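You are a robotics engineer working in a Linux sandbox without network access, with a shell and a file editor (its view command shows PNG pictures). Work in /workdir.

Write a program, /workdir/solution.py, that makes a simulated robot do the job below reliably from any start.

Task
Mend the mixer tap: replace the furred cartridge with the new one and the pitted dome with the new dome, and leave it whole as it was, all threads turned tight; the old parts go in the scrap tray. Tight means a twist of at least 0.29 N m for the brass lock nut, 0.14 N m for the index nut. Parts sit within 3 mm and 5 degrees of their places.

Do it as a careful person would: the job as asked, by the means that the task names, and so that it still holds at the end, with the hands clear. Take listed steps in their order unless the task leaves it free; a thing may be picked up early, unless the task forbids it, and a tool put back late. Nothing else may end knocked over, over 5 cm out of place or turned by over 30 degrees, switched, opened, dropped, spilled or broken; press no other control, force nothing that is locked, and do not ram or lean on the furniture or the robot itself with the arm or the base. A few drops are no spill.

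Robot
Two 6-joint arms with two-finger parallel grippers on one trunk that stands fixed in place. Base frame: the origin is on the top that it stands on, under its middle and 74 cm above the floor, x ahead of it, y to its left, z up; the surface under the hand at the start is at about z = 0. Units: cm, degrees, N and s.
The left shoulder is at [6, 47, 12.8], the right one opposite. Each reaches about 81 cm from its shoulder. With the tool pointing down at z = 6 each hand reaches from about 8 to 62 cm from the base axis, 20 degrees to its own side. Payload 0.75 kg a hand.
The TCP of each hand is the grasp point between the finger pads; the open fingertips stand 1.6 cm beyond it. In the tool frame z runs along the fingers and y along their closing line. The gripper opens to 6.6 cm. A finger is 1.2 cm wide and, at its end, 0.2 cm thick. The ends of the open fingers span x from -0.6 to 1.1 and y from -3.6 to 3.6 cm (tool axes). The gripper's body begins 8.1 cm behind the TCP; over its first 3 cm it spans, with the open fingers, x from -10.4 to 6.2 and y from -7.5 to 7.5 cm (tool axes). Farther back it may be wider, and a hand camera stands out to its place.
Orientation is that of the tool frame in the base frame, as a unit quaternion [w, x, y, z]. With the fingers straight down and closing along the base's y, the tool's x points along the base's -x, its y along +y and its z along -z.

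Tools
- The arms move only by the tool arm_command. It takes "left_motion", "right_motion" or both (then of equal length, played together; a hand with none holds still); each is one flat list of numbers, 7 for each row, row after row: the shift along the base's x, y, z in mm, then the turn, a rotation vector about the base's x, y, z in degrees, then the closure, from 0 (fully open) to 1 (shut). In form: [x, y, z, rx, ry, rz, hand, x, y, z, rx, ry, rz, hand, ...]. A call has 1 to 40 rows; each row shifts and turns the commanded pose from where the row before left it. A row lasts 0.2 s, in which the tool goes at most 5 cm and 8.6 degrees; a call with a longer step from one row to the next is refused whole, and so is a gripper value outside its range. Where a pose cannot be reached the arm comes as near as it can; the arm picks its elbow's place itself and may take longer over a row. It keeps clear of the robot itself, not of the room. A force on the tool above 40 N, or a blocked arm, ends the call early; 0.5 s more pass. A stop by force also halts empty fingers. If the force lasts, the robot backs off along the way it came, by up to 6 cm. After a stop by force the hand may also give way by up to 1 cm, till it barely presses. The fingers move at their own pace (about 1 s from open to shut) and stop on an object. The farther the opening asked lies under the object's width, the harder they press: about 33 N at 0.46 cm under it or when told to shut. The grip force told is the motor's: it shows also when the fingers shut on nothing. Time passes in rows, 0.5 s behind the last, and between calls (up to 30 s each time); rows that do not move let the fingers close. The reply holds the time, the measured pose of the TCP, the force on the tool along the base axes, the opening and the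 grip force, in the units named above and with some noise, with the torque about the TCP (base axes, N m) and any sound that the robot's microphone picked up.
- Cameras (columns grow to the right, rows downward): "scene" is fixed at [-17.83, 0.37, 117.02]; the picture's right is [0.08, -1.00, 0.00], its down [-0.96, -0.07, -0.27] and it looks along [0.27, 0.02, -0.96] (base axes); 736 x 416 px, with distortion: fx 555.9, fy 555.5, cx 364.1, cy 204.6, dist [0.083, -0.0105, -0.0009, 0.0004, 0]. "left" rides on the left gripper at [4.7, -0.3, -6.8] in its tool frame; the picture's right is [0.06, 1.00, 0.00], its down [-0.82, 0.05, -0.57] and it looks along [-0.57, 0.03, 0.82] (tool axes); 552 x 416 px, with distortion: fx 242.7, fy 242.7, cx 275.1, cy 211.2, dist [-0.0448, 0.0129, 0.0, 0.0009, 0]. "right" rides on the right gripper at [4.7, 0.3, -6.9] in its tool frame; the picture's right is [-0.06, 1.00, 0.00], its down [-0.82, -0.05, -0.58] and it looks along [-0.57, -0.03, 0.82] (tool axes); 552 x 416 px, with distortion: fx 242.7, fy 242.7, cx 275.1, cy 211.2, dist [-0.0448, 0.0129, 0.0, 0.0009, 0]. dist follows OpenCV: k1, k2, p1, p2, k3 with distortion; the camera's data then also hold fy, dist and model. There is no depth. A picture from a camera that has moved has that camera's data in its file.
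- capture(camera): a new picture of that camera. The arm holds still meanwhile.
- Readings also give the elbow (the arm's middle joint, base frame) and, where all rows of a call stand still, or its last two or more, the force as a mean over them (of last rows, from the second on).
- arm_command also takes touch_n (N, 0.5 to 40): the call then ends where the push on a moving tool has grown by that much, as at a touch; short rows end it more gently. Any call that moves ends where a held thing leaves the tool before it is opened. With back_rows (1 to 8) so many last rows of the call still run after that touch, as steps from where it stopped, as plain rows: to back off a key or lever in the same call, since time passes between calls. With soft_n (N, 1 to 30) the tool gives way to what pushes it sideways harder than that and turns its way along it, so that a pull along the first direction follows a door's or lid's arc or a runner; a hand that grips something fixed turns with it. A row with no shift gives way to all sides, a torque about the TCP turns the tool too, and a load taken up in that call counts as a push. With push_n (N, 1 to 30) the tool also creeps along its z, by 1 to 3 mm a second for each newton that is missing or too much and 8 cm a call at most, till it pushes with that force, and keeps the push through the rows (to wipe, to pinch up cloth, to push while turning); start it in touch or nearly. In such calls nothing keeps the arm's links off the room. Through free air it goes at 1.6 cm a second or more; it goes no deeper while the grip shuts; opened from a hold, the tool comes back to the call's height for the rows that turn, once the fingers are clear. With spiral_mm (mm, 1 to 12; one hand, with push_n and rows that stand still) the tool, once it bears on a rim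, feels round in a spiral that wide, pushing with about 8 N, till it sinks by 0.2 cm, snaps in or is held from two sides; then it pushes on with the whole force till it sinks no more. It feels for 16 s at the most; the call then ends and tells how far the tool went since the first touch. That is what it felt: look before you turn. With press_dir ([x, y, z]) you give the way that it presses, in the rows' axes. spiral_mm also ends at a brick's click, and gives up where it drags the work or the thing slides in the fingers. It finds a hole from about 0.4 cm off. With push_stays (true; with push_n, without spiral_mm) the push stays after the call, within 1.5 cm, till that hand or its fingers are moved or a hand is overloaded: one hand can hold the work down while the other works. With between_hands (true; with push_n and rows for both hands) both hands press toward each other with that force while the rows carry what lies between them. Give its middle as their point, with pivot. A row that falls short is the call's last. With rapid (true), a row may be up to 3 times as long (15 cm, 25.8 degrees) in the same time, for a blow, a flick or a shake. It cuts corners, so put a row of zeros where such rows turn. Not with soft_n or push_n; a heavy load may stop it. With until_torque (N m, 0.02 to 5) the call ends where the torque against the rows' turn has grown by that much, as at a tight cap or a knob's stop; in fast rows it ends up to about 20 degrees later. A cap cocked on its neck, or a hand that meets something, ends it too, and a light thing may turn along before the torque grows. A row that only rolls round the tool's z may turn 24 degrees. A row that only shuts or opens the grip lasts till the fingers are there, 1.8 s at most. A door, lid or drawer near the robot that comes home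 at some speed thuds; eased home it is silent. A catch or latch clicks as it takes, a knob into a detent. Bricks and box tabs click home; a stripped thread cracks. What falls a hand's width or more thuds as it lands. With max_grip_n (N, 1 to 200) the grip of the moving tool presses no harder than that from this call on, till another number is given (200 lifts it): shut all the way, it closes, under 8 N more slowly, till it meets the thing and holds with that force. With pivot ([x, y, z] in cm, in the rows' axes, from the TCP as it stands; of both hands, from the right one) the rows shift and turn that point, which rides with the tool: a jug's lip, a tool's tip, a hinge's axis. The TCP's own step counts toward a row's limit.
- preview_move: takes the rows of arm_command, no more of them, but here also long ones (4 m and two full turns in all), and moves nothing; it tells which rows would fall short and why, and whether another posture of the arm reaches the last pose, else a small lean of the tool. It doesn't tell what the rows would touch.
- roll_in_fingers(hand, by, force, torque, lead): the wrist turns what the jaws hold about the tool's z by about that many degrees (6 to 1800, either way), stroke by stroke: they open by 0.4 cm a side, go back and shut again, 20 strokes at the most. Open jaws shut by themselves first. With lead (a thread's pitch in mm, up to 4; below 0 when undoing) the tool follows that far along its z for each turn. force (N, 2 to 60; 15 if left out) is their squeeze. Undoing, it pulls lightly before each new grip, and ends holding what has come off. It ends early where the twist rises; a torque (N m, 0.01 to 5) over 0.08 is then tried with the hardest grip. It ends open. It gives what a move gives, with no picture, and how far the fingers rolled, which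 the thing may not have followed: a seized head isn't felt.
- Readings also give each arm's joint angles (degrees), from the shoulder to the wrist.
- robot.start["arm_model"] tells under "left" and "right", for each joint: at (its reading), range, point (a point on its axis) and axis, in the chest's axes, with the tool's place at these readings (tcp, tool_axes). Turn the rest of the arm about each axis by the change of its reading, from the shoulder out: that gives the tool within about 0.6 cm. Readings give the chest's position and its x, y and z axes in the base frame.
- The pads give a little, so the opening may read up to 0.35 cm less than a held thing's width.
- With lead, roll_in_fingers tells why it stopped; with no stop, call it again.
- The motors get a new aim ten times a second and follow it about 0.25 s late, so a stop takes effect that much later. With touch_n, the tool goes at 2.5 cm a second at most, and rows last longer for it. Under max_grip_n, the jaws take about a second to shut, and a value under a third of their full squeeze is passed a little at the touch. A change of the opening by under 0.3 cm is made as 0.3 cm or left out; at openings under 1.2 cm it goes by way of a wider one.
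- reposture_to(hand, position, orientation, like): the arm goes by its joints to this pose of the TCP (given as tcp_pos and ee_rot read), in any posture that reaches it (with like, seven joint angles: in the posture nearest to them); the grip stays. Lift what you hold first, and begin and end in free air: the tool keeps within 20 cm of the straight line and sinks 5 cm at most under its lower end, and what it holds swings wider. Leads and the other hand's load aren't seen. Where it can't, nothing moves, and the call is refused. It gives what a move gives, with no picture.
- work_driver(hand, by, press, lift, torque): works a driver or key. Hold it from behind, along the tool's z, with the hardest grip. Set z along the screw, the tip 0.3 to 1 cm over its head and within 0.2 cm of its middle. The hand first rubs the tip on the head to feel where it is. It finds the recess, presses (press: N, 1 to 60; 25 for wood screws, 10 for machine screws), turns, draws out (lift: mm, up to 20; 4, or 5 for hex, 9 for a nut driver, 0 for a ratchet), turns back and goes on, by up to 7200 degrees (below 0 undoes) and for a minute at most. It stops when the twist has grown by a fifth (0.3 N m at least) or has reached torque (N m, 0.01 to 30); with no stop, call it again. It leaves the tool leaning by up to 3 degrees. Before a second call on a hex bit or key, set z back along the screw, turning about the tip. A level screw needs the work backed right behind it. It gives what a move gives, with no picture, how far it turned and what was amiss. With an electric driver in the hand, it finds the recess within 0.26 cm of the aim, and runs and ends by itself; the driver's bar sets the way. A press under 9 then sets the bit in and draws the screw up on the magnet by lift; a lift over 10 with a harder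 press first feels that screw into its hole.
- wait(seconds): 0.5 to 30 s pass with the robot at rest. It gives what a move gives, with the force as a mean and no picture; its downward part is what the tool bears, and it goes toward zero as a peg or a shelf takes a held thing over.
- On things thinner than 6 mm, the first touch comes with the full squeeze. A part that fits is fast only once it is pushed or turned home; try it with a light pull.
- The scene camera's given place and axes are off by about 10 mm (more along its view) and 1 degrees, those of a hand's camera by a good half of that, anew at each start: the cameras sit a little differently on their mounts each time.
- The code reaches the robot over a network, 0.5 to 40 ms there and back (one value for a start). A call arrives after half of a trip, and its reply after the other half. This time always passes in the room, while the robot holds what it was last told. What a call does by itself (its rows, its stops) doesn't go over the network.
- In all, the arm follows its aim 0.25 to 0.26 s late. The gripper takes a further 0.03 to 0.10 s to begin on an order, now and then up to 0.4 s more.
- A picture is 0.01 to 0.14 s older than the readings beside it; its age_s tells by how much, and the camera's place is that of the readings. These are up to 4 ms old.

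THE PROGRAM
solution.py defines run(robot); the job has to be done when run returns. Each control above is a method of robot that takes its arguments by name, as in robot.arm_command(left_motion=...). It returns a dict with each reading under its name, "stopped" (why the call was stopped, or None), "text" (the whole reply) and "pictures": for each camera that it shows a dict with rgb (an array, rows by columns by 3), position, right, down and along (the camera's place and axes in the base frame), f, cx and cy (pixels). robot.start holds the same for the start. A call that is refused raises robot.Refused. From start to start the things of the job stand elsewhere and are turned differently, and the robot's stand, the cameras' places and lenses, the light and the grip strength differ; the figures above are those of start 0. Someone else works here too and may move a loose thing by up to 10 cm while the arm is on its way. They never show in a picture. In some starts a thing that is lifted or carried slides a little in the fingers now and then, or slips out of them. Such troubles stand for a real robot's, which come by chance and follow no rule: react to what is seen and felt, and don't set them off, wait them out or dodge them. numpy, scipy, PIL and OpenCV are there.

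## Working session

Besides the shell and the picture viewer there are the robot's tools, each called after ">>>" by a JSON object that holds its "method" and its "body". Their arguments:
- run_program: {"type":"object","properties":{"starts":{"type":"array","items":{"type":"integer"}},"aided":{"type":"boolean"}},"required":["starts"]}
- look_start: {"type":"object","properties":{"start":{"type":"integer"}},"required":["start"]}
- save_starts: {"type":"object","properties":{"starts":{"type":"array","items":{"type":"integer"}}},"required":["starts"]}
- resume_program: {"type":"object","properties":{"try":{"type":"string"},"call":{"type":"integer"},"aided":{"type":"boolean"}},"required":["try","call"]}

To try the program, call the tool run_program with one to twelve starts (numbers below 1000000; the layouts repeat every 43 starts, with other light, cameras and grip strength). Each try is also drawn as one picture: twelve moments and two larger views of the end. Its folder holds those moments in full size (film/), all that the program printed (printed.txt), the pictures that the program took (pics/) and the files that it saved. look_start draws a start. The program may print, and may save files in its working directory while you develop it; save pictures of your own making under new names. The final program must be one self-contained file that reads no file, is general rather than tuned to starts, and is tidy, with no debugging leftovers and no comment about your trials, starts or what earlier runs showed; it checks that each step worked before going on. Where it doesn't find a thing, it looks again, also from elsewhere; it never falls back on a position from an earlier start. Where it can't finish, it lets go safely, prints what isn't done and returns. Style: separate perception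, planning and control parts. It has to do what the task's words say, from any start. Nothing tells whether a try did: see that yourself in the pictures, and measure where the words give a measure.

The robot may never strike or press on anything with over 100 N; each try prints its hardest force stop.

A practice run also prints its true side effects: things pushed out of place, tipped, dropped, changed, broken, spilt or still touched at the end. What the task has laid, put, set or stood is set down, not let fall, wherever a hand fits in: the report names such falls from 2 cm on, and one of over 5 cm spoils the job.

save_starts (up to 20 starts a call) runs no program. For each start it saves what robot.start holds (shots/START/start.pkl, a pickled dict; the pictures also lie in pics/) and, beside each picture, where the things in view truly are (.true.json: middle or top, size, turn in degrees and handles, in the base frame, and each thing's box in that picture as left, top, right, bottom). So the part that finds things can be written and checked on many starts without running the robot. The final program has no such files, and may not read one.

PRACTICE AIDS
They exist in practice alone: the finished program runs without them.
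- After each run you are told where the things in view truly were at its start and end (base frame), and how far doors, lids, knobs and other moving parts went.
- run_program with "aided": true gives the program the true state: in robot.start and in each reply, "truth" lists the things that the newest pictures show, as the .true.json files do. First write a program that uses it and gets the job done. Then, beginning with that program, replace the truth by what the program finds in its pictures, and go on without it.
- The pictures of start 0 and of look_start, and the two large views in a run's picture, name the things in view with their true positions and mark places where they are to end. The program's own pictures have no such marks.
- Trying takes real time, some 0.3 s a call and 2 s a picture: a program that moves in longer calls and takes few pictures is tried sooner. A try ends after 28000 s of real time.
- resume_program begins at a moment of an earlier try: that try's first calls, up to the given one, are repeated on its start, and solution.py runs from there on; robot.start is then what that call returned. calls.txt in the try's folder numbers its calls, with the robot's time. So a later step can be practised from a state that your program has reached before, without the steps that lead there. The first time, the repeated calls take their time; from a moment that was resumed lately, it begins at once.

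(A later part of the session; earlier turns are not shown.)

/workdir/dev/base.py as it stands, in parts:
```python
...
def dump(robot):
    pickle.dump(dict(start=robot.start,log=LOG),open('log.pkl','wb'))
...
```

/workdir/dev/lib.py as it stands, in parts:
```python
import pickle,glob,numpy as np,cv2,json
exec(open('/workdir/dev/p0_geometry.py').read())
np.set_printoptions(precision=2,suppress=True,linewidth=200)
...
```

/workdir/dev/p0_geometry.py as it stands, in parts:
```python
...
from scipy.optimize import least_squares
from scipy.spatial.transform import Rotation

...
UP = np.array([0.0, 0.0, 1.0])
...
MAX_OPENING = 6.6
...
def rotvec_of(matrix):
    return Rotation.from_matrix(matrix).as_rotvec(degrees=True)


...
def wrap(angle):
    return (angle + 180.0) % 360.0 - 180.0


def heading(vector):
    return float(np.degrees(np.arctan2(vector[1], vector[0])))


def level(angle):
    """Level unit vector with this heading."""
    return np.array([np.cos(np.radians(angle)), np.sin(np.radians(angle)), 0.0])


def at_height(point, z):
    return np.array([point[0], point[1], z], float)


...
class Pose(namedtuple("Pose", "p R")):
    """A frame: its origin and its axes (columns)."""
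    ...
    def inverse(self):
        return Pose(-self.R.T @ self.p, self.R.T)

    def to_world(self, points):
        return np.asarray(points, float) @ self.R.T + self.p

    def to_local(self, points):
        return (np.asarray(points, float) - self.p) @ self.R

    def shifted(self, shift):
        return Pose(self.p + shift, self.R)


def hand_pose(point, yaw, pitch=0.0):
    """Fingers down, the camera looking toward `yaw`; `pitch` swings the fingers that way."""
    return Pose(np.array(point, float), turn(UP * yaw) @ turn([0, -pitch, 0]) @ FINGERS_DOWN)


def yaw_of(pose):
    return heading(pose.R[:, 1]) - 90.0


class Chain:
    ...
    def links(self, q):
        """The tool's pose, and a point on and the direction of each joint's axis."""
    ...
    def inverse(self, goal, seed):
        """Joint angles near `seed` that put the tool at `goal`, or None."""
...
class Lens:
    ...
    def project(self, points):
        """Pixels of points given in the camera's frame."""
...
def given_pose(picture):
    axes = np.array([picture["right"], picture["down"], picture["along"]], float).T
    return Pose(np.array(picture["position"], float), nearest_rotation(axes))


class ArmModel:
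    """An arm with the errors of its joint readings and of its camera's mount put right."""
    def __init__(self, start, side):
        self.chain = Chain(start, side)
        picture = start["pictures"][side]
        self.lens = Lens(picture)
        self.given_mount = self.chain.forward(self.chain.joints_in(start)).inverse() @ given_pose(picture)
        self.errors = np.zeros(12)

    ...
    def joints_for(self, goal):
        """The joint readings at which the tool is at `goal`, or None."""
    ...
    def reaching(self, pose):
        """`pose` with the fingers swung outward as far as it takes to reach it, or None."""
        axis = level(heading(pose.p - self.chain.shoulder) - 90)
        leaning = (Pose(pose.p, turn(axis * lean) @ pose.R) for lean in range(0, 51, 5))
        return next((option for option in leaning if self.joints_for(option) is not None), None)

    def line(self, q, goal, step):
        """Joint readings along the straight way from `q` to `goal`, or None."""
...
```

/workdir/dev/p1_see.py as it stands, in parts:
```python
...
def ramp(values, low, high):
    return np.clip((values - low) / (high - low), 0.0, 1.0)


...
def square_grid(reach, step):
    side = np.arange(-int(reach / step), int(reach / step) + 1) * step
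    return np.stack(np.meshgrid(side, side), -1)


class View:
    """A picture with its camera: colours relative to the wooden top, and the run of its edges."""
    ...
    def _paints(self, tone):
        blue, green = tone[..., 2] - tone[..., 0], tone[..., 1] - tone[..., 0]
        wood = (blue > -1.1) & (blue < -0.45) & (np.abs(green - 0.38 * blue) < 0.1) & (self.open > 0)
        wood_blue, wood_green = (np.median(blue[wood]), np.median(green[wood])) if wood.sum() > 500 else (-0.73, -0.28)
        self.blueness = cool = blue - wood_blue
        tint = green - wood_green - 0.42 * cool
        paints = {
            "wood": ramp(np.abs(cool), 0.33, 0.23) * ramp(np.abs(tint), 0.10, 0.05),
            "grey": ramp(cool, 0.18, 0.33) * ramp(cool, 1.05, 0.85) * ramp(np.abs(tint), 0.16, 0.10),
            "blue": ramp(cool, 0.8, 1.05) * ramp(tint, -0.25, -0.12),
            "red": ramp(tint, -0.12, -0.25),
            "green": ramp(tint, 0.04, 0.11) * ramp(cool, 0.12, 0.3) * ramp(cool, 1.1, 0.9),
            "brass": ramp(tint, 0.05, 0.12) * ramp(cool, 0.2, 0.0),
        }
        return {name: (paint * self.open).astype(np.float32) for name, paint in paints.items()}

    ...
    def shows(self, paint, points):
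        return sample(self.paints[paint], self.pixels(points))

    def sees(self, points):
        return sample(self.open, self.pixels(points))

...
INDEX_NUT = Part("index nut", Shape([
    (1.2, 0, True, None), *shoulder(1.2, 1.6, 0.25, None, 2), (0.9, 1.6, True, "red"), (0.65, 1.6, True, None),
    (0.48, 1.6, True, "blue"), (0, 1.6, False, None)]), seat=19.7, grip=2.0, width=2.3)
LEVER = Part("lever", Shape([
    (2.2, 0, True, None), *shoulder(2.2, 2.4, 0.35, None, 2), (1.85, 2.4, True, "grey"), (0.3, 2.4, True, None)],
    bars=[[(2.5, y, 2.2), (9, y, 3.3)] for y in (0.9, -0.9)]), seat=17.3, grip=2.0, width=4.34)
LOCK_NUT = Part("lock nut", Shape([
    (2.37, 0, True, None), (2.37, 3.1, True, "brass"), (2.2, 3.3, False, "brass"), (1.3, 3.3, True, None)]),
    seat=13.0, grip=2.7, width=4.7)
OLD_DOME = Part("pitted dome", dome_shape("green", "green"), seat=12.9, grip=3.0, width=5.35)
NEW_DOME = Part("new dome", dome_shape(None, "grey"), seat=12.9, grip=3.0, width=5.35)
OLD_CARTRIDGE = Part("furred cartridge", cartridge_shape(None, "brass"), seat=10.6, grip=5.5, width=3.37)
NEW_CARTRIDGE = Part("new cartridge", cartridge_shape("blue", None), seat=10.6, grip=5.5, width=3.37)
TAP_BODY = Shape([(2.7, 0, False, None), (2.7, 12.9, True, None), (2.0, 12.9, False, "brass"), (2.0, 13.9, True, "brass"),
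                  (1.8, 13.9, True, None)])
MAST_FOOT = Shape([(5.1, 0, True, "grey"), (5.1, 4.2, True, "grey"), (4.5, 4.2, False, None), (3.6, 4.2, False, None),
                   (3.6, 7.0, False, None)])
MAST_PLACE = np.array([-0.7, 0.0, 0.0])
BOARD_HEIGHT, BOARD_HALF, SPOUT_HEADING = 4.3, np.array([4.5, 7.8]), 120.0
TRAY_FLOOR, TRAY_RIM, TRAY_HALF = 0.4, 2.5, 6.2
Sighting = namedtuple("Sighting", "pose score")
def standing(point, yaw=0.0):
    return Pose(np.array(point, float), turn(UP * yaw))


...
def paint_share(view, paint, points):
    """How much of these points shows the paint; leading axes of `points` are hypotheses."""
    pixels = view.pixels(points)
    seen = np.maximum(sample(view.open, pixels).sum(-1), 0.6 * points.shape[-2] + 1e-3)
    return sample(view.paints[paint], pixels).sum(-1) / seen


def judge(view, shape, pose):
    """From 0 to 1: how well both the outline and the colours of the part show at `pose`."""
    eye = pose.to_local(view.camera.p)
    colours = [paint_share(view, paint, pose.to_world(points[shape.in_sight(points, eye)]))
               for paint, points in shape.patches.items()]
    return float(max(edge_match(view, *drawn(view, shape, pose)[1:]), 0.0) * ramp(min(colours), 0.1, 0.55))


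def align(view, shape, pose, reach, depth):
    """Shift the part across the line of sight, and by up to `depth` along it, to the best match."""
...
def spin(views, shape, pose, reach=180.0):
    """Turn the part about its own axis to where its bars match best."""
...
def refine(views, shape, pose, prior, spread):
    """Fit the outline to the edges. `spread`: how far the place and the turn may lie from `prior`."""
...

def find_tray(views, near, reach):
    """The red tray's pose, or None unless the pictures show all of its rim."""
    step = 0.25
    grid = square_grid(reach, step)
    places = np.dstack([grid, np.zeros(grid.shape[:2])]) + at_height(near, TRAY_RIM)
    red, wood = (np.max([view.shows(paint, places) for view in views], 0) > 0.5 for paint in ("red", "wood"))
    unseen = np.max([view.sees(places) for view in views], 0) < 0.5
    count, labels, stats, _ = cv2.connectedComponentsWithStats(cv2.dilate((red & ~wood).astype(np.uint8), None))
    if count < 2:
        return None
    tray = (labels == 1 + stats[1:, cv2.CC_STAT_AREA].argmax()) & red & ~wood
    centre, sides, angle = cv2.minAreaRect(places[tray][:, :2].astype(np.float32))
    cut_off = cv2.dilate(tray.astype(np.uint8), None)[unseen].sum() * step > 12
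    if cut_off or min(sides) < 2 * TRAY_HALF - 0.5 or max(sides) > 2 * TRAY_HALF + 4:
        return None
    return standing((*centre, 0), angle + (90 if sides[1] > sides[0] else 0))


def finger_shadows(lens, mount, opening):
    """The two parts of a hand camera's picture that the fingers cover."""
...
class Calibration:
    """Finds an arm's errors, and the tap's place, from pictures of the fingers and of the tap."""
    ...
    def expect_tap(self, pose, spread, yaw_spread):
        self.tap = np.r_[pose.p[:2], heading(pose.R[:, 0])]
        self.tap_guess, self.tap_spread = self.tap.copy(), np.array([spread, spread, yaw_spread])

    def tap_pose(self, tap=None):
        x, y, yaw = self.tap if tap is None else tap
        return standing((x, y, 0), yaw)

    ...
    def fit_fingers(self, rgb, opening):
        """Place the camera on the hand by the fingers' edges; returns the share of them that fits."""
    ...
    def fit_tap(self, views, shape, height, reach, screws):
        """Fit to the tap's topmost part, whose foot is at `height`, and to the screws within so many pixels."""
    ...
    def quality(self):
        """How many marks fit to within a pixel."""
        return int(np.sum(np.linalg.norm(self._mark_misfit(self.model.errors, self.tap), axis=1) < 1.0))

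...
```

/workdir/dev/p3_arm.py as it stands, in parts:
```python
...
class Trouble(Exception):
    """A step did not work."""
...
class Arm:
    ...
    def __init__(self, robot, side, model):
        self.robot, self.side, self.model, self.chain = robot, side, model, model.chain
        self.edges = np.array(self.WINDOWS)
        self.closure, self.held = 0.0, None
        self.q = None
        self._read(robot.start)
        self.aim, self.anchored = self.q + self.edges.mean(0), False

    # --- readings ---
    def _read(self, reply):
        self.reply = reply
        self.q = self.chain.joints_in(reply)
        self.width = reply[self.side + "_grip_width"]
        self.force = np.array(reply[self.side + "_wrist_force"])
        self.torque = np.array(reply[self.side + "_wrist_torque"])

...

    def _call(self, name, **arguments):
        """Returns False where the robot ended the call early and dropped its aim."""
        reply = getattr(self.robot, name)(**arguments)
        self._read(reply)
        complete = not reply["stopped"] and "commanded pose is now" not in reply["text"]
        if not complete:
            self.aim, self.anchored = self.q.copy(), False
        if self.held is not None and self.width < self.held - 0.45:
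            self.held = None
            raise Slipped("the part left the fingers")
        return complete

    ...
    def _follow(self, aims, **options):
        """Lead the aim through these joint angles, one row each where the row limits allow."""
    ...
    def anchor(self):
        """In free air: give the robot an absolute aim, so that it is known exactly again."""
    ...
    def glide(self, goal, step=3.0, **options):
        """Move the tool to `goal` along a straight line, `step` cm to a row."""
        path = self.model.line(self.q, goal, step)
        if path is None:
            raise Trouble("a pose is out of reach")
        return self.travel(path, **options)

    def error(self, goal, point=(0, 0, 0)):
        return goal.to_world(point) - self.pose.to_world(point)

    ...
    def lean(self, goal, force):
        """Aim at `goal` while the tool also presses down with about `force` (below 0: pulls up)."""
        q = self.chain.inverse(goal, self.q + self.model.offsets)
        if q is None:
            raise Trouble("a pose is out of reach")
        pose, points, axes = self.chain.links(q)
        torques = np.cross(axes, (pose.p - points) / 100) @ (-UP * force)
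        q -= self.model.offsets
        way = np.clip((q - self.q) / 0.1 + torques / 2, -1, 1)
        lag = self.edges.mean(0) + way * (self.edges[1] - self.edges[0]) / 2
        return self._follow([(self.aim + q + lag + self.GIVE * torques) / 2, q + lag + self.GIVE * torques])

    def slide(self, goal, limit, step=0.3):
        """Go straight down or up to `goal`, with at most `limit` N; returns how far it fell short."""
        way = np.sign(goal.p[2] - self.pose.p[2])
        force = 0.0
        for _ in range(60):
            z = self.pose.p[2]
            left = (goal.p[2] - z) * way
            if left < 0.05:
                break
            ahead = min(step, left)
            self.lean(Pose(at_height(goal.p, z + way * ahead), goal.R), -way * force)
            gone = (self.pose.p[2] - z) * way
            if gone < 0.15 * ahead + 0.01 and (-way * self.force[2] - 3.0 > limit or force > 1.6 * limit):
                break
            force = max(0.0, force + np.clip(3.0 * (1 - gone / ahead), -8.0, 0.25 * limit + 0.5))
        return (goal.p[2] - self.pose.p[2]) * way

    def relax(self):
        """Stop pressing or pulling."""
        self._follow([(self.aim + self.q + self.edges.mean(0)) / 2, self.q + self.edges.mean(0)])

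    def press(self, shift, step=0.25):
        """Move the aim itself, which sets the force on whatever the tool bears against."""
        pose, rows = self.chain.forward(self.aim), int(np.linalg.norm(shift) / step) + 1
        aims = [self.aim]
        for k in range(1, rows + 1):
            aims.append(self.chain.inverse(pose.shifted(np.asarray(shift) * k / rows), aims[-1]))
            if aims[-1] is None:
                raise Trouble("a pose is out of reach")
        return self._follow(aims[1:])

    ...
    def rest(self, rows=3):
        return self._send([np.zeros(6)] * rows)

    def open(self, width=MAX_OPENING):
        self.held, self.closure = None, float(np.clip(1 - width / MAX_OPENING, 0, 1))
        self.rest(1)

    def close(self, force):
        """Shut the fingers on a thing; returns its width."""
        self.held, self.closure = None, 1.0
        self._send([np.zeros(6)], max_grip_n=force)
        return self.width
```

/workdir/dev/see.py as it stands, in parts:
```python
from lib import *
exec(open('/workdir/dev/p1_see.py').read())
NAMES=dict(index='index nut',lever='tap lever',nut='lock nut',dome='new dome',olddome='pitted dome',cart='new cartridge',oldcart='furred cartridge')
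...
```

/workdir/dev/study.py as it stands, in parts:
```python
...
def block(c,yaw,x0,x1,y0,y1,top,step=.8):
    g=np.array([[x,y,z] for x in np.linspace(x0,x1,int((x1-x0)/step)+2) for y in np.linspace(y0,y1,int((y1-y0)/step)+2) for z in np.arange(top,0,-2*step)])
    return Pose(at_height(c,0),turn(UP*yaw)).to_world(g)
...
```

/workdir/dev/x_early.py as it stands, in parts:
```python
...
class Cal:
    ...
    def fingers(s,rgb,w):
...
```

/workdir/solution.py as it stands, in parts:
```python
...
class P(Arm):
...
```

View /workdir/view/a.png

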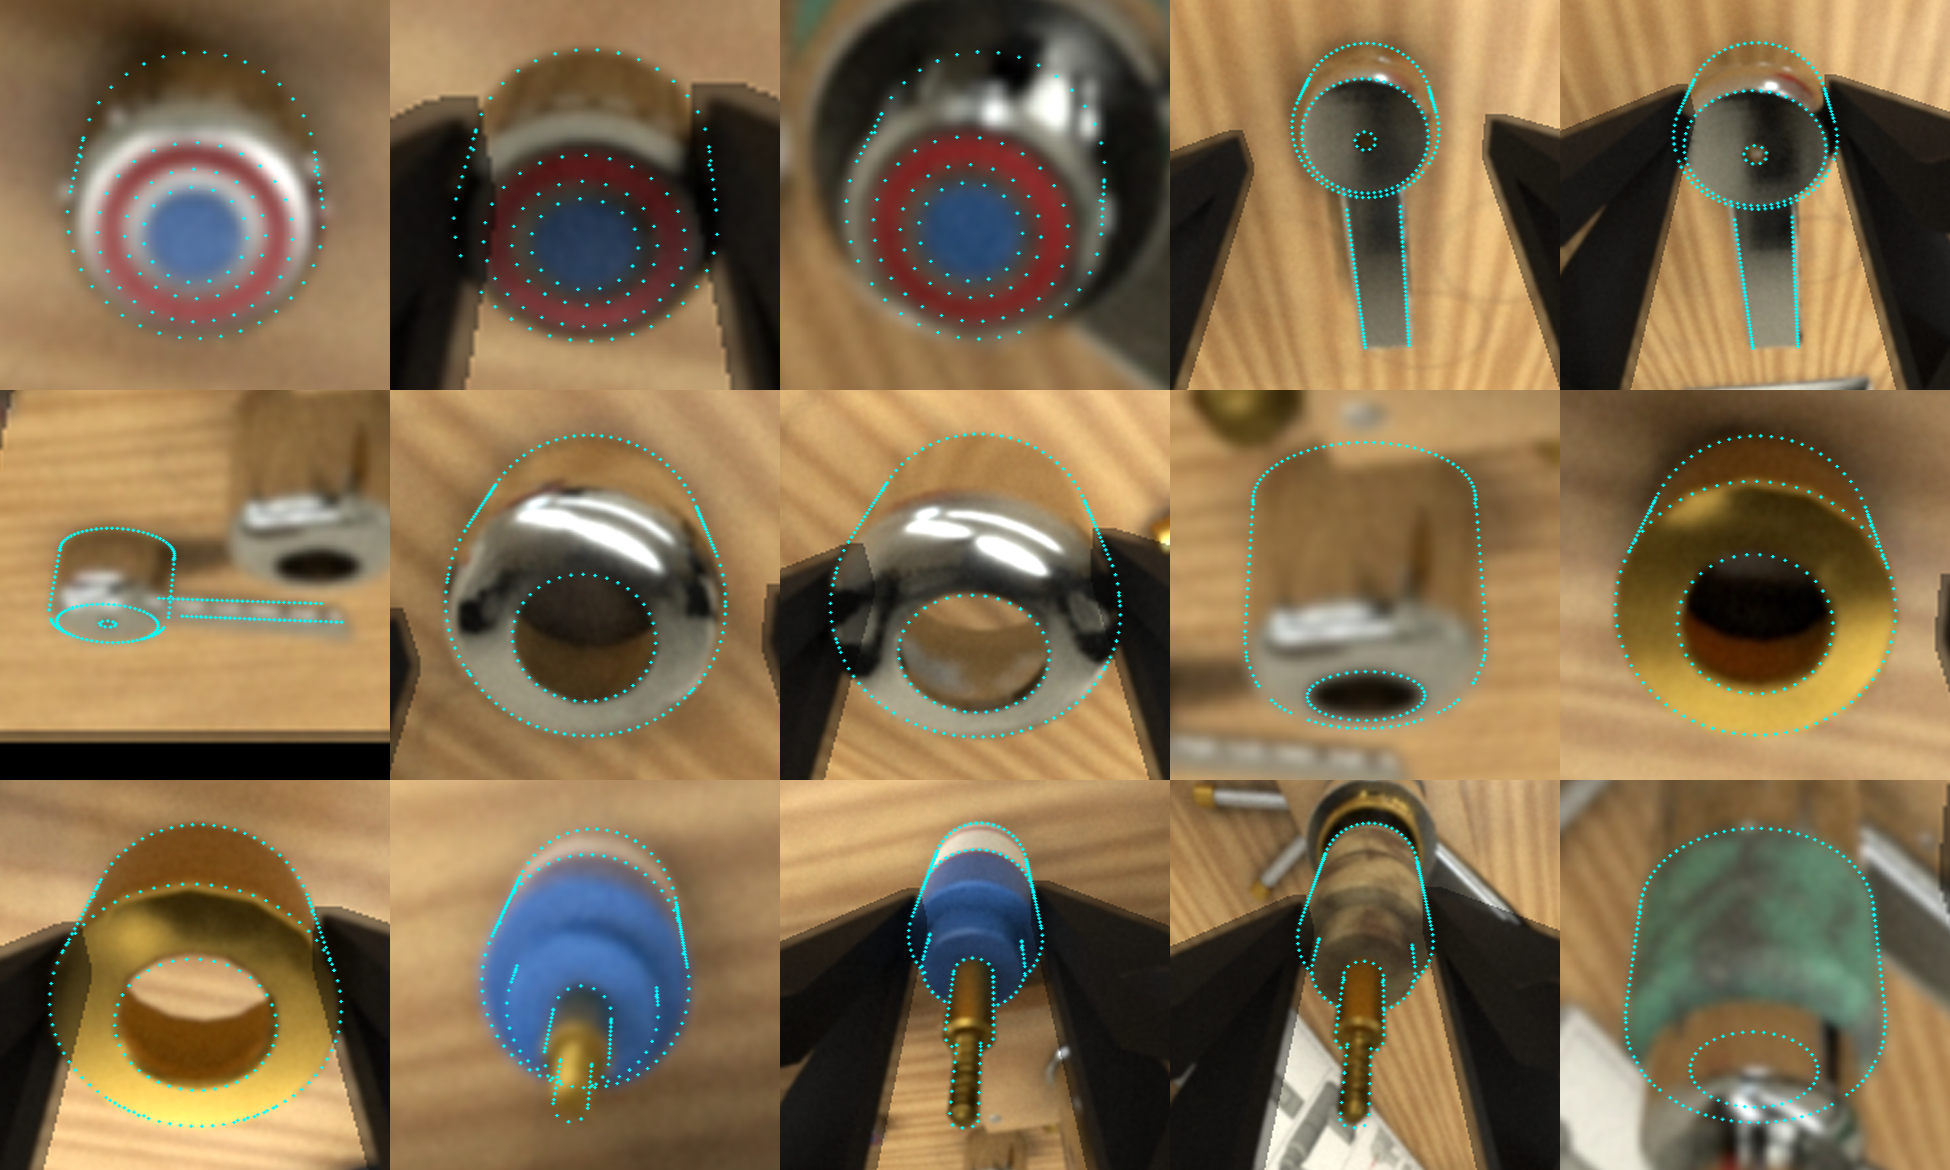

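```bash
cd /workdir/dev; cat > p2_plan.py <<'E'


# ======================================================================================
# Planning
# ======================================================================================

Grasp = namedtuple("Grasp", "pose room cost")


def column(centre, radius, top, bottom=0.0):
    """Points on the wall of an upright cylinder."""
    ring = np.array([level(a) for a in np.arange(0, 360, min(60.0, 40.0 / radius))]) * radius
    return np.vstack([ring + at_height(centre, z) for z in np.arange(top, bottom, -1.0)])


def slab(pose, xs, ys, top):
    """Points that fill the upper part of a block."""
    sides = [np.linspace(low, high, int(high - low) + 2) for low, high in (xs, ys)]
    return pose.to_world(list(itertools.product(*sides, np.arange(top, max(0, top - 4), -1.5))))


def surface(shape, pose):
    bars = [np.linspace(first, last, 10) for first, last in shape.bars]
    walls = [column((0, 0), r, z, z - 0.1) for r, z, _ in shape.walls[::3]]
    return pose.to_world(np.vstack([ring[::3] for ring, _, _ in shape.rings] + walls + bars))


class Bench:
    """What is known of the work place: the tap, the parts, and where the top is bare."""

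    TALL, LOW = 29.0, 3.0

    def __init__(self):
        self.tap, self.tray, self.lever_heading = None, None, None
        self.mounted = [OLD_CARTRIDGE, LOCK_NUT, OLD_DOME, LEVER, INDEX_NUT]
        self.loose = {}
        self.cells = np.stack(np.meshgrid(np.arange(-14.0, 80), np.arange(-72.0, 48), [0.0], indexing="ij"), -1)[:, :, 0]
        self.seen, self.bare, self.white = (np.zeros(self.cells.shape[:2], bool) for _ in range(3))
        self.taken_spots = []

    def note(self, view):
        near = np.linalg.norm(self.cells - view.camera.p, axis=2) < 3.2 * view.camera.p[2]
        self.seen |= near & (view.sees(self.cells) > 0.9)
        self.bare |= near & (view.shows("wood", self.cells) > 0.6)
        self.white |= near & (view.shows("white", self.cells) > 0.5)

    def seat(self, part, axis=None):
        return standing(at_height(self.tap.p if axis is None else axis, part.seat), self.lever_heading)

    @property
    def top(self):
        return max([TAP_BODY.height] + [part.seat + part.shape.height + (1.0 if part is LEVER else 0) for part in self.mounted])

    def fixtures(self):
        spout = self.tap @ standing((0, 0, 0), SPOUT_HEADING)
        pole = [column(MAST_PLACE - [0.36 * (z - 8), 0, 0], 2.3, z, z - 1) for z in range(11, 50)]
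        return np.vstack([
            slab(self.tap, BOARD_HALF[0] * np.array([-1, 1]), BOARD_HALF[1] * np.array([-1, 1]), BOARD_HEIGHT),
            slab(self.tap, (4.5, 12), (-4.5, 4.5), 1.5), slab(spout, (0, 12.3), (-1.7, 1.7), 11.0), surface(TAP_BODY, self.tap),
            column(MAST_PLACE, 5.1, 4.2), column(MAST_PLACE, 4.4, 6.5, 4), column(MAST_PLACE, 3.3, 10.5, 6), *pole])

    def things(self, without=None):
        points = [self.fixtures()]
        points += [surface(part.shape, self.seat(part)) for part in self.mounted if part is not without]
        points += [surface(part.shape, pose) for part, pose in self.loose.items() if part is not without]
        if self.tray is not None:
            side = np.linspace(-TRAY_HALF, TRAY_HALF, 18)
            points += [(self.tray @ standing((0, 0, 0), yaw)).to_world([(TRAY_HALF, y, TRAY_RIM) for y in side])
                       for yaw in (0, 90, 180, 270)]
        return np.vstack(points)

    def clutter(self):
        """Points on whatever else covers the top: large white things count as tall, the rest as low."""
        known = cKDTree(self.things()[:, :2]).query(self.cells[..., :2])[0] < 2.2
        if self.tray is not None:
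            known |= np.abs(self.tray.to_local(self.cells)).max(2) < TRAY_HALF
        covered = (self.seen & ~self.bare & ~known).astype(np.uint8)
        white = cv2.morphologyEx(covered * self.white, cv2.MORPH_CLOSE, np.ones((5, 5), np.uint8))
        tall = cv2.morphologyEx(white, cv2.MORPH_OPEN, np.ones((7, 7), np.uint8))
        rim = (tall > 0) & (cv2.erode(tall, None, borderValue=1) == 0)
        low = cv2.morphologyEx(covered, cv2.MORPH_OPEN, np.ones((2, 2), np.uint8))
        return np.vstack([self.cells[low > 0] + UP * self.LOW, self.cells[::2, ::2][tall[::2, ::2] > 0] + UP * self.TALL,
                          *[self.cells[rim] + UP * z for z in np.arange(self.TALL, 2, -2.0)]])

    def obstacles(self, without=None):
        return np.vstack([self.things(without), self.clutter()])

    def in_tray(self, point, margin=0.0):
        return self.tray is not None and np.abs(self.tray.to_local(point)[:2]).max() < TRAY_HALF - margin

    def parking_spot(self, part, shoulder):
        """A roomy bare spot within easy reach, as the pose that the part is to have there."""
        points = np.vstack([self.obstacles(part), self.cells[~self.bare], *self.taken_spots])
        heights = np.minimum(points[:, 2], 12.0)
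        trees = [(cKDTree(points[heights >= z][:, :2]), 0.3 * z) for z in (0, 4, 10)]
        spots = self.cells[self.bare]
        reach = np.linalg.norm((spots - shoulder)[:, :2], axis=1)
        spots = spots[(reach > 25) & (reach < 45) & (spots[:, 0] > shoulder[0])]
        if self.tray is not None:
            spots = spots[np.abs(self.tray.to_local(spots)).max(1) > TRAY_HALF]
        options = []
        for turned in (0, 40, -40, 80, -80) if len(part.shape.bars) else (0,):
            yaws = np.arctan2(*(spots - shoulder).T[1::-1]) + np.radians(turned)
            ends = spots + np.c_[np.cos(yaws), np.sin(yaws), 0 * yaws] * (6.0 if len(part.shape.bars) else 0.0)
            room = np.min([tree.query(places[:, :2])[0] - extra for tree, extra in trees for places in (spots, ends)], 0)
            merit = np.minimum(room, 9.0) - 0.06 * np.linalg.norm(spots - self.tap.p, axis=1) - 0.005 * abs(turned)
            options += [(merit[k], room[k], spots[k], np.degrees(yaws[k])) for k in np.argsort(merit)[-1:]]
        _, room, spot, yaw = max(options, key=lambda option: option[0], default=(0, 0, None, 0))
        return standing(spot, yaw) if room > part.shape.radius + 1.5 else None

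    def tray_spot(self, part):
        """The corner of the tray that is farthest from what lies in it."""
        inset = TRAY_HALF - part.shape.radius - 1.3
        corners = self.tray.to_world([(x, y, TRAY_FLOOR) for x in (inset, -inset) for y in (inset, -inset)])
        others = [pose.p for other, pose in self.loose.items() if other is not part and self.in_tray(pose.p)]
        others = others + self.taken_spots or [self.tap.p]
        return standing(max(corners, key=lambda corner: min(np.linalg.norm(corner - other) for other in others)))


def clearance(model, q, opening, obstacles):
    """The least distance from the hand and the arm at these joint readings to the obstacles."""
    tool, joints, _ = model.chain.links(q + model.offsets)
    half = opening / 2
    boxes = np.array([[-0.6, 1.1, half, half + 0.6, 0.6, 1.6], [-1.1, 1.4, half, half + 1.3, -1.0, 0.6],
                      [-1.9, 2.0, half, half + 2.3, -3.2, -1.0], [-2.9, 2.9, half, half + 2.7, -7.8, -3.2],
                      [-2.5, 2.5, 0, 7.6, -11.0, -7.7], [3.0, 6.3, 0, 1.4, -10.5, -7.0],
                      [-11.5, -3.0, 0, 2.7, -14.5, -9.3], [-3.6, 3.6, 0, 3.6, -24.0, -8.5]])
    local = tool.to_local(obstacles)
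    local = local[np.abs(local + [0, 0, 10]).max(1) < 18]
    local[:, 1] = np.abs(local[:, 1])
    outside = np.maximum(boxes[:, None, 0::2] - local, local - boxes[:, None, 1::2])
    room = (np.linalg.norm(np.maximum(outside, 0), axis=2) + np.minimum(outside.max(2), 0)).min(initial=10.0)
    high = obstacles[obstacles[:, 2] > 8]
    for first, last in ((joints[1], joints[2]), (joints[2], joints[4])):
        share = np.clip((high - first) @ (last - first) / np.sum((last - first) ** 2), 0, 1)
        room = min(room, np.linalg.norm(high - first - share[:, None] * (last - first), axis=1).min() - 4.0)
    return room


def choose_grasp(model, obstacles, point, opening, yaws, pitches, lift_to):
    """The roomiest, plainest pose of the hand at `point` from which it can rise to the height `lift_to`."""
    outward = heading(point - model.chain.shoulder)
    options = sorted((0.025 * abs(pitch) + 0.002 * abs(wrap(yaw - outward)), yaw, pitch) for yaw in yaws for pitch in pitches)
    best = None
    for fuss, yaw, pitch in options:
        if best and best.cost < fuss - 2.5:
            break
        pose = hand_pose(point, yaw, pitch)
        q = model.joints_for(pose)
        if q is None or abs(q[5]) > 165 or model.joints_for(hand_pose(at_height(point, lift_to), yaw, pitch)) is None:
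            continue
        room = clearance(model, q, opening, obstacles)
        cost = fuss - min(room, 2.5) + 2 * max(0.0, 1.2 - room)
        if best is None or cost < best.cost:
            best = Grasp(pose, room, cost)
    return best


def viewpoint(model, target, yaw, height):
    """A reachable pose at this height whose camera has `target` in the clear part of its picture."""
    for pitch in range(0, 46, 5):
        pose = hand_pose(at_height(target, height), yaw, pitch)
        camera = (pose @ model.mount()).p
        ahead = (camera[2] - target[2]) * np.tan(np.radians(pitch + 13)) - (pose.p - camera) @ level(yaw)
        pose = pose.shifted(-level(yaw) * ahead)
        if model.joints_for(pose) is not None:
            return pose
    return None


def survey_poses(model):
    """High poses whose pictures cover the top around the arm: first the far part, then the near one."""
    shoulder = at_height(model.chain.shoulder, 0)
    inward = -np.sign(shoulder[1])
    return [hand_pose(shoulder + level(inward * swing) * 30 + UP * 35, inward * swing, pitch)
            for swing, pitch in ((30, 35), (60, 35), (90, 35), (95, 0), (60, 0), (25, 0), (-10, 0))]


def rest_pose(model):
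    return hand_pose(at_height(model.chain.shoulder, 36) + level(0) * 24, 0)


def route(model, q, goal, height, opening, obstacles):
    """The two poses above the start and the goal between which the hand crosses, as low as is safe."""
    start, best = model.tool(q), (-np.inf, None)
    for extra in (0, 4, 8, 12):
        z = max(height + extra, min(start.p[2], 36.0), goal.p[2])
        vias = [model.reaching(Pose(at_height(pose.p, z), pose.R)) for pose in (start, goal)]
        path = model.line(model.joints_for(vias[0]), vias[1], 2.5) if all(vias) else None
        if path is not None:
            room = min(clearance(model, joints, opening, obstacles) for joints in path)
            if room > best[0] + 0.3:
                best = (room, vias)
            if room > 1.2:
                break
    return best[1]
E
cat > p4_hand.py <<'E'


class Hand(Arm):
    """An arm with its camera: it looks, carries parts, and works on the tap."""

    GRIP_FORCE = 30.0
    HOVER = 3.5
    STROKE = 240.0
    SURE = 0.28

    def __init__(self, robot, side, bench):
        super().__init__(robot, side, ArmModel(robot.start, side))
        self.bench, self.calibration = bench, Calibration(self.model)
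        self.calibrated = False
        self.part, self.hold = None, None

    # --- looking ---

    def picture(self):
        self.rest(2)
        return self.robot.capture(camera=self.side)["pictures"][self.side]["rgb"]

    def look(self, past_load=True):
        rgb = self.picture()
        covered = finger_shadows(self.model.lens, self.model.mount(), self.width)
        if self.part and past_load:
            points = self.model.mount().to_local(surface(self.part.shape, self.hold) * [1.1, 1.1, 1])
            covered.append(cv2.convexHull(self.model.lens.project(points).astype(np.float32))[:, 0])
        view = View(rgb, self.model.lens, self.model.camera(self.q), covered, self.q)
        if self.calibrated and past_load and view.camera.p[2] > 20:
            self.bench.note(view)
        return view

    def look_at(self, target, turned=0.0):
        """A picture of `target` from above, the camera `turned` from outward; None if out of reach."""
        pose = viewpoint(self.model, target, heading(target - self.chain.shoulder) + turned, max(self.carry_height, 24.0))
        if pose is None:
            return None
        self.go(pose)
        return self.look()

    def measure(self, part, near, reach, depth):
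        """The part's pose in a new picture, or None."""
        sightings = find(self.look(), part.shape, near, reach, depth, count=3)
        return sightings[0].pose if sightings and sightings[0].score > self.SURE else None

    def inspect(self):
        """Measure how the held part sits in the fingers."""
        frame = standing(self.pose.p, yaw_of(self.pose))
        view = self.look(past_load=False)
        view.camera = frame.inverse() @ view.camera
        sighting = find_held(view, self.part.shape, frame.inverse() @ self.pose @ self.hold)
        if sighting.score < 0.6 * self.SURE:
            raise Trouble(f"the {self.part.name} doesn't sit right in the fingers")
        self.hold = self.pose.inverse() @ frame @ sighting.pose

    # --- calibrating ---

    def wake(self):
        """Open the hand at a safe height and find out how its camera sits."""
        self.anchor()
        self.open()
        for pose in survey_poses(self.model)[-2:] + [rest_pose(self.model)]:
            self.glide(pose)
            if self.calibration.fit_fingers(self.picture(), self.width) > 0.6:
                return
        raise Trouble("the fingers don't show in the hand's camera")

    def _views_of_tap(self, stations):
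        views = []
        for back, z, turned, pitch in stations:
            outward = heading(self.tap - self.chain.shoulder)
            pose = self.model.reaching(hand_pose(at_height(self.tap, z) - level(outward) * back, outward + turned, pitch))
            if pose is not None:
                self.go(pose)
                views.append(self.look())
        return views

    def calibrate(self, guess, spread, shape, height):
        """Calibrate the arm on the tap, whose topmost part has this shape; returns the pictures, or None."""
        fit = self.calibration
        fit.marks, self.model.errors[:6] = [], 0.0
        fit.expect_tap(guess, spread, 10.0)
        views = self._views_of_tap([(14, 30, 0, 20), (9, 29, 0, 5), (5, 29, 45, 0), (5, 29, -45, 0)])
        fit.fit_tap(views, shape, height, reach=6.0, screws=0)
        if len(fit.marks) < 2:
            return None
        if LEVER in self.bench.mounted and self.bench.tap is None:
            lever = spin(views, LEVER.shape, standing(at_height(self.tap, LEVER.seat)))
            fit.expect_tap(standing(self.tap, heading(lever.R[:, 0]) - SPOUT_HEADING), spread, 10.0)
        fit.fit_tap(views, shape, height, reach=2.0, screws=14)
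        fit.fit_tap(views, shape, height, reach=1.5, screws=6)
        views += self._views_of_tap([(1, 25, -110, 0), (0, 25, -55, 0), (0, 25, 0, 0), (0, 25, 55, 0), (1, 25, 110, 0),
                                     (12, 24.5, 0, 25)])
        for reach, screws in ((1.5, 9), (0.8, 3)):
            fit.fit_tap(views, shape, height, reach, screws)
        self.calibrated = fit.quality() >= 14
        return views if self.calibrated else None

    @property
    def tap(self):
        """The foot of the tap's axis, as this hand has measured it."""
        return self.calibration.tap_pose().p

    # --- moving about ---

    @property
    def foot(self):
        """The held part's foot."""
        return self.pose.to_world(self.hold.p)

    @property
    def carry_height(self):
        return self.bench.top + 1.6 + (np.linalg.norm(self.hold.p) if self.part else 1.6)

    def go(self, goal):
        """Rise, cross and come down to `goal`."""
        obstacles = self.bench.obstacles() if self.bench.tap else None
        vias = route(self.model, self.q, goal, self.carry_height, self.width, obstacles)
        if vias is None:
            raise Trouble("a pose is out of reach")
        for pose, step in ((vias[0], 2.0), (vias[1], 3.0), (goal, 1.5)):
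            if self.astray(pose) and not self.glide(pose, step):
                raise Trouble("the arm was stopped on its way")
            if not self.anchored:
                self.anchor()

    def astray(self, pose):
        return np.linalg.norm(self.error(pose)) > 0.4 or np.linalg.norm(rotvec_of(pose.R @ self.pose.R.T)) > 2

    def retreat(self):
        if not self.anchored and self.pose.p[2] > self.carry_height:
            self.anchor()
        self.go(rest_pose(self.model))

    def placing(self, foot, rotation):
        """The pose, turned like this, at which the held part's foot is at `foot`."""
        return Pose(foot - rotation @ self.hold.p, rotation)

    def upright_pitch(self):
        """The pitch of the hand at which the held part stands upright."""
        axis = self.hold.R[:, 2]
        return float(np.degrees(np.arctan2(-axis[0], -axis[2])))

    # --- picking up and setting down ---

    @staticmethod
    def opening_for(part):
        return min(MAX_OPENING, part.width + 1.7)

    def grip(self, part, place, grasp):
        """Come down on the part that stands at `place`, aiming by the camera, and shut the fingers."""
        self.open(self.opening_for(part))
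        self.go(grasp.shifted(UP * self.hover_over(grasp)))
        for _ in range(3):
            seen = self.measure(part, place, 3.0, 0.8)
            if seen is None or np.linalg.norm((seen.p - place.p)[:2]) > 1.8:
                raise Trouble(f"the {part.name} is not where it was")
            shift, place = seen.p - place.p, seen
            grasp = grasp.shifted(shift)
            self.settle(grasp.shifted(UP * self.hover_over(grasp)), within=0.08)
            if np.linalg.norm(shift[:2]) < 0.25:
                break
        if self.slide(grasp, 4.0, step=0.7) > 0.5:
            raise Trouble(f"something is in the way of the fingers at the {part.name}")
        self.settle(grasp, within=0.06)
        self.shut_on(part)
        self.hold = self.pose.inverse() @ place

    def hover_over(self, grasp):
        return next((rise for rise in (self.HOVER, 3.0, 2.5) if self.model.joints_for(grasp.shifted(UP * rise)) is not None), 2.0)

    def shut_on(self, part):
        if abs(self.close(self.GRIP_FORCE) - part.width) > 0.3:
            raise Trouble(f"the fingers don't hold the {part.name}")
        self.held = self.width

    def carry(self, part):
        """The gripped part is free: lift it a little and see how it sits."""
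        self.part = part
        self.bench.loose.pop(part, None)
        if part in self.bench.mounted:
            self.bench.mounted.remove(part)
            rise = self.bench.top + 0.8 - self.foot[2]
        else:
            rise = 4.0
        self.glide(self.model.reaching(self.pose.shifted(UP * max(rise, 0.3))) or self.pose, step=0.6)
        self.inspect()

    def release(self, width):
        self.relax()
        self.part = None
        self.open(min(width, MAX_OPENING))

    def set_down(self, spot, rotation):
        """Lower the held part onto `spot` until it stands, let go and look at it; returns its pose."""
        part = self.part
        self.go(self.placing(spot + UP * 3.5, rotation))
        self.inspect()
        self.settle(self.placing(spot + UP * 1.2, rotation), self.hold.p, within=0.12)
        self.slide(self.placing(spot - UP * 1.0, rotation), 3.0, step=0.2)
        if self.foot[2] - spot[2] > 0.8:
            raise Trouble(f"the {part.name} meets something before it stands")
        place = self.bench.loose[part] = standing(at_height(self.foot, spot[2]), heading((self.pose.R @ self.hold.R)[:, 0]))
        self.release(part.width + 1.2)
        self.glide(self.pose.shifted(UP * self.HOVER), step=0.8)
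        seen = self.measure(part, place, 2.0, 0.8)
        if seen is None:
            raise Trouble(f"the {part.name} doesn't stand where it was put")
        self.bench.loose[part] = Pose(at_height(seen.p, spot[2]), seen.R)

    # --- working on the tap ---

    def on_axis(self, z, yaw):
        return hand_pose(at_height(self.tap, z), yaw)

    def stroke_yaw(self, way):
        """The yaw from which a full stroke can be turned: `way` is 1 to tighten and -1 to undo."""
        return heading(self.tap - self.chain.shoulder) + way * self.STROKE / 2

    def pull_off(self, part, travel):
        """Pull the gripped part straight up by `travel`."""
        if self.slide(self.pose.shifted(UP * travel), 30.0, step=0.3) > 0.4:
            raise Trouble(f"the {part.name} doesn't come off")

    def unscrew(self, part, thread):
        """Undo the gripped nut stroke by stroke until a light pull lifts it."""
        for stroke in range(1, int(thread.turns * 360 / self.STROKE) + 6):
            z = self.pose.p[2]
            self.glide(self.pose.shifted(UP * 0.35), step=0.2, learn=False)
            self.roll(-self.STROKE)
            self.press(UP * 0.5)
            if self.pose.p[2] - z > 0.6:
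                return
            self.press(-UP * 0.5)
            self.release(part.width + 1.1)
            self.roll(self.STROKE)
            risen = min(stroke * self.STROKE / 360, thread.turns) * thread.pitch
            self.settle(self.on_axis(part.seat + part.grip + risen, self.stroke_yaw(-1)), within=0.06)
            self.shut_on(part)
        raise Trouble(f"the {part.name} doesn't come off its thread")

    def lower_onto_tap(self, rotation, entry, rest, force):
        """Lower the held part along the tap's axis from `entry` to `rest`, feeling round where it catches."""
        above = max(entry, self.bench.top + 0.5)
        goal = self.placing(at_height(self.tap, above), rotation)
        self.go(self.model.reaching(goal) or goal)
        self.inspect()
        offsets = [np.zeros(3)] + [level(a) * r for r, step in ((0.12, 90), (0.25, 60)) for a in range(0, 360, step)]
        for offset in offsets:
            for z in sorted({min(above, max(self.foot[2], entry)), entry}, reverse=True):
                goal = self.placing(at_height(self.tap + offset, z), rotation)
                if self.model.joints_for(goal) is not None:
                    self.settle(goal, self.hold.p, within=0.04 if z == entry else 0.15)
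            self.slide(self.placing(at_height(self.tap + offset, entry - 1.3), rotation), min(force, 9.0), step=0.2)
            if self.foot[2] < max(entry - 1.0, rest + 0.25):
                self.slide(self.placing(at_height(self.tap, rest - 0.5), rotation), force, step=0.3)
                if self.foot[2] < rest + 0.4:
                    return
            self.slide(self.placing(at_height(self.tap + offset, entry), rotation), 25.0, step=0.4)
        raise Trouble(f"the {self.part.name} doesn't go onto the tap")

    def _turn_until_tight(self, thread, friction, step):
        """One stroke; returns the twist that the nut took if that is enough, else None."""
        turned, firm = 0.0, []
        while turned < self.STROKE - 1:
            angle = min(3.0 if firm else step, self.STROKE - turned)
            self.roll(angle)
            turned += angle
            if self.twist - friction < 0.6 * thread.tight:
                firm = []
                continue
            firm.append(self.steady_twist() - friction)
            slipping = len(firm) >= 8 and np.mean(firm[-4:]) < np.mean(firm[-8:-4]) + 0.01
            if firm[-1] > 1.6 * thread.tight or (slipping and np.mean(firm[-4:]) > 1.2 * thread.tight):
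                return firm[-1]
        return None

    def screw_on(self, part, thread, friction):
        """Turn the gripped nut, which rests on its thread, until it is tight; ends with open fingers."""
        for stroke in range(int(thread.turns * 360 / self.STROKE) + 6):
            self.lean(self.pose, 1.5)
            early = (stroke + 1) * self.STROKE < (thread.turns - 1.3) * 360 and self.foot[2] > part.seat + 0.15
            twist = self._turn_until_tight(thread, friction, 40.0 if early else 10.0)
            if twist is not None:
                self.roll(-1.0)
                self.release(self.opening_for(part))
                return twist
            self.release(part.width + 1.1)
            self.roll(-self.STROKE)
            self.settle(self.on_axis(part.seat + part.grip + 0.15, self.stroke_yaw(1)), within=0.06)
            self.shut_on(part)
        raise Trouble(f"the {part.name} doesn't get tight")

    def push_home(self, part, opening, force):
        """Press on the mounted part's top with the fingertips; returns whether it snapped in."""
        top = part.seat + part.shape.face + 1.6
        pose = self.on_axis(top + 1.0, yaw_of(self.pose))
        self.glide(pose.shifted(UP * 0.6), step=0.8)
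        self.open(opening)
        self.settle(pose, within=0.08)
        self.heard = []
        self.slide(pose.shifted(-UP * 1.8), force, step=0.2, until="snap")
        self.relax()
        self.glide(pose.shifted(UP * 1.5), step=0.8)
        return "snap" in self.heard
E
cat > p5_job.py <<'E'


# ======================================================================================
# The job
# ======================================================================================

Thread = namedtuple("Thread", "pitch turns tight")
THREADS = {LOCK_NUT: Thread(0.15, 3.0, 0.29), INDEX_NUT: Thread(0.08, 5.0, 0.14)}

# How a part goes onto the tap: the height of its foot just short of the first close fit,
# the height at which it comes to rest, and the push that it may take to get there.
Fitting = namedtuple("Fitting", "entry rest force")
FITTINGS = {NEW_CARTRIDGE: Fitting(14.4, 10.6, 20.0), LOCK_NUT: Fitting(16.4, 13.45, 4.0), NEW_DOME: Fitting(16.9, 12.9, 5.0),
            LEVER: Fitting(21.1, 17.3, 10.0), INDEX_NUT: Fitting(21.1, 20.6, 2.0)}


class Job:
    TRIES = 5

    def __init__(self, robot):
        self.robot, self.bench = robot, Bench()
        self.right, self.left = Hand(robot, "right", self.bench), Hand(robot, "left", self.bench)
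        self.hand = self.right

    def steps(self):
        return [("finding the tap", self.survey),
                ("taking off the index nut", lambda: self.remove(INDEX_NUT, self.park)),
                ("taking off the lever", lambda: self.remove(LEVER, self.park)),
                ("scrapping the pitted dome", lambda: self.remove(OLD_DOME, self.scrap)),
                ("taking off the lock nut", lambda: self.remove(LOCK_NUT, self.park)),
                ("scrapping the furred cartridge", lambda: self.remove(OLD_CARTRIDGE, self.scrap)),
                ("fitting the new cartridge", lambda: self.install(NEW_CARTRIDGE)),
                ("tightening the lock nut", lambda: self.install(LOCK_NUT)),
                ("fitting the new dome", lambda: self.install(NEW_DOME)),
                ("fitting the lever", lambda: self.install(LEVER)),
                ("tightening the index nut", lambda: self.install(INDEX_NUT))]

    # --- finding things ---

    def survey(self):
        bench, hand = self.bench, self.right
        if abs(self.left.pose.p[1]) < 38:
            self.left.retreat()
        hand.wake()
        views = []
        for pose in survey_poses(hand.model):
            hand.glide(pose)
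            views.append(hand.look())
        middle = standing((28, 0, OLD_DOME.seat))
        domes = [seen for view in views for seen in find(view, OLD_DOME.shape, middle, 24.0, 3.0, count=3)]
        for dome in sorted(domes, key=lambda seen: -seen.score)[:4]:
            close_views = hand.calibrate(standing(at_height(dome.pose.p, 0)), 20.0, INDEX_NUT.shape, INDEX_NUT.seat)
            if close_views:
                break
        else:
            raise Trouble("the tap is not to be seen")
        views += close_views
        self.square_up(views)
        bench.tap = hand.calibration.tap_pose()
        lever = spin(close_views, LEVER.shape, standing(at_height(hand.tap, LEVER.seat)))
        lever = refine(close_views, LEVER.shape, lever, lever, [0.05, 0.05, 0.1, 0, 0, 5])
        bench.lever_heading = heading(lever.R[:, 0])
        for view in views:
            bench.note(view)
        bench.tray = find_tray(views, hand.chain.shoulder + [20, 17, 0], 32.0)
        for part in (NEW_CARTRIDGE, NEW_DOME):
            seen = max((seen for view in views for seen in self.candidates(view, part)), key=lambda seen: seen.score, default=None)
            if seen:
                bench.loose[part] = seen.pose
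            else:
                self.locate(part)

    def square_up(self, views):
        """Turn the calibrated frame so that the foot of the robot's mast lies where it belongs."""
        hand = self.right
        for view in views:
            view.camera = hand.model.camera(view.joints)
        feet = [seen.pose.p for view in views for seen in find(view, MAST_FOOT, standing(MAST_PLACE), 4.0, 0.2, count=1)
                if seen.score > 0.2]
        if feet:
            foot = np.median(feet, 0)
            hand.calibration.swing(heading(MAST_PLACE - hand.chain.shoulder) - heading(foot - hand.chain.shoulder))
        for view in views:
            view.camera = hand.model.camera(view.joints)

    def candidates(self, view, part, near=None, reach=45.0):
        """Sightings of a loose part that don't coincide with anything else that is known."""
        others = cKDTree(self.bench.things(without=part)[:, :2])
        near = standing(at_height(self.bench.tap.p + [0, -15, 0] if near is None else near, 0))
        return [seen for seen in find(view, part.shape, near, reach, 0.6)
                if seen.score > Hand.SURE and others.query(seen.pose.p[:2])[0] > 0.5 * part.shape.radius]

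    def wider_views(self):
        hand = self.hand
        for pose in survey_poses(hand.model):
            hand.go(pose)
            yield hand.look()
        for turned, side in itertools.product((0, 70, -70), range(0, 360, 90)):
            yield hand.look_at(self.bench.tap.p + level(side + 45) * 13, turned)
        picture = self.robot.capture(camera="scene")["pictures"]["scene"]
        yield View(picture["rgb"], Lens(picture), given_pose(picture))

    def confirm(self, part, near, reach):
        for turned in (0, 70, -70):
            view = self.hand.look_at(near, turned)
            for seen in self.candidates(view, part, near, reach) if view else ():
                self.bench.loose[part] = seen.pose
                return seen.pose
        return None

    def locate(self, part):
        """Where the loose part stands now: first where it was last seen, then everywhere."""
        last = self.bench.loose.pop(part, None)
        place = self.confirm(part, last.p, 14.0) if last else None
        views = self.wider_views()
        while place is None:
            view = next(views, False)
            if view is False:
                raise Trouble(f"the {part.name} is not to be seen")
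            for seen in self.candidates(view, part)[:2] if view else ():
                place = place or self.confirm(part, seen.pose.p, 4.0)
        return place

    def locate_tray(self):
        bench, views = self.bench, []
        last, bench.tray = bench.tray, None
        near = [self.hand.look_at(last.p - level(heading(last.p - self.hand.chain.shoulder) + turned) * 3, turned)
                for turned in (40, -40)] if last else []
        views += filter(None, near)
        tray = find_tray(views, last.p, 20.0) if views else None
        wider = filter(None, self.wider_views())
        while tray is None:
            views.append(next(wider, None))
            if views[-1] is None:
                raise Trouble("the scrap tray is not to be seen")
            tray = find_tray(views, self.right.chain.shoulder + [20, 17, 0], 36.0)
        bench.tray = tray
        return views

    # --- moving parts ---

    def use(self, hand):
        """Work with this hand from now on, the other one out of its way."""
        if hand is not self.hand:
            self.hand.retreat()
            self.hand = hand
        if not hand.calibrated:
            hand.wake()
            top = self.bench.mounted[-1] if self.bench.mounted else None
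            if not hand.calibrate(self.bench.tap, 0.3, top.shape if top else TAP_BODY, top.seat if top else 0.0):
                raise Trouble(f"the {hand.side} hand doesn't find the tap")

    def plan_pick(self, hand, part, place):
        """The best grasp of a loose part with which this hand can also bring it to the tap."""
        lift_to = self.bench.top + 1.0 + part.grip
        outward = heading(self.bench.tap.p - hand.chain.shoulder)
        pitches = [pitch for pitch in (0, 10, -10, 20, -20, 30, -30, 40) if hand.model.joints_for(
            hand_pose(at_height(self.bench.tap.p, lift_to - 1), outward + (150 if pitch < 0 else 0), pitch)) is not None]
        yaws = np.arange(0, 360, 15)
        if part is LEVER:
            yaws = heading(place.R[:, 0]) + np.array([0, 25, -25, 155, -155])
        return choose_grasp(hand.model, self.bench.obstacles(part), place.p + UP * part.grip, hand.opening_for(part),
                            yaws, pitches, lift_to)

    def pick(self, part):
        """Find the loose part and take it, with the right hand unless the left has much more room."""
        place = self.locate(part)
        hand, grasp = self.right, self.plan_pick(self.right, part, place)
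        if grasp is None or grasp.room < 1.0:
            other = self.plan_pick(self.left, part, place)
            if other and (grasp is None or other.room > grasp.room + 0.7):
                hand = self.left
        self.use(hand)
        if hand is self.left:
            place = self.locate(part)
            grasp = self.plan_pick(hand, part, place)
        if grasp is None or grasp.room < 0:
            raise Trouble(f"the fingers can't get at the {part.name}")
        hand.grip(part, place, grasp.pose)
        hand.carry(part)

    def detach(self, part):
        self.use(self.right)
        hand = self.hand
        yaw = heading(hand.tap - hand.chain.shoulder)
        if part in THREADS:
            yaw = hand.stroke_yaw(-1)
        elif part is LEVER:
            yaw = self.bench.lever_heading + (180 if abs(wrap(self.bench.lever_heading - yaw)) > 150 else 0)
        hand.grip(part, self.bench.seat(part, hand.tap), hand.on_axis(part.seat + part.grip, yaw))
        if part in THREADS:
            hand.unscrew(part, THREADS[part])
        else:
            hand.pull_off(part, 3.6 if part is OLD_CARTRIDGE else 1.5)
        hand.carry(part)

    def plan_put(self, foot, yaws):
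        """How to turn the hand so that the held part stands upright at `foot`."""
        hand, part = self.hand, self.hand.part
        point = foot + UP * np.linalg.norm(hand.hold.p)
        grasp = choose_grasp(hand.model, self.bench.obstacles(), point, min(MAX_OPENING, part.width + 1.2), yaws,
                             [hand.upright_pitch()], point[2] + 4)
        if grasp is None:
            raise Trouble(f"the hand can't bring the {part.name} to its place")
        return grasp.pose.R

    def hand_yaws_for(self, part_heading):
        hand = self.hand
        if hand.part is not LEVER:
            return np.arange(0, 360, 15)
        upright = hand_pose((0, 0, 0), 0, hand.upright_pitch())
        return [part_heading - heading((upright.R @ hand.hold.R)[:, 0])]

    def park(self):
        """Set the held part down on a bare spot."""
        hand, part = self.hand, self.hand.part
        for _ in range(self.TRIES):
            spot = self.bench.parking_spot(part, hand.chain.shoulder)
            if spot is None:
                break
            view = hand.look_at(spot.p - level(heading(spot.p - hand.chain.shoulder)) * 1.5)
            if view and spot_is_bare(view, part.shape, spot):
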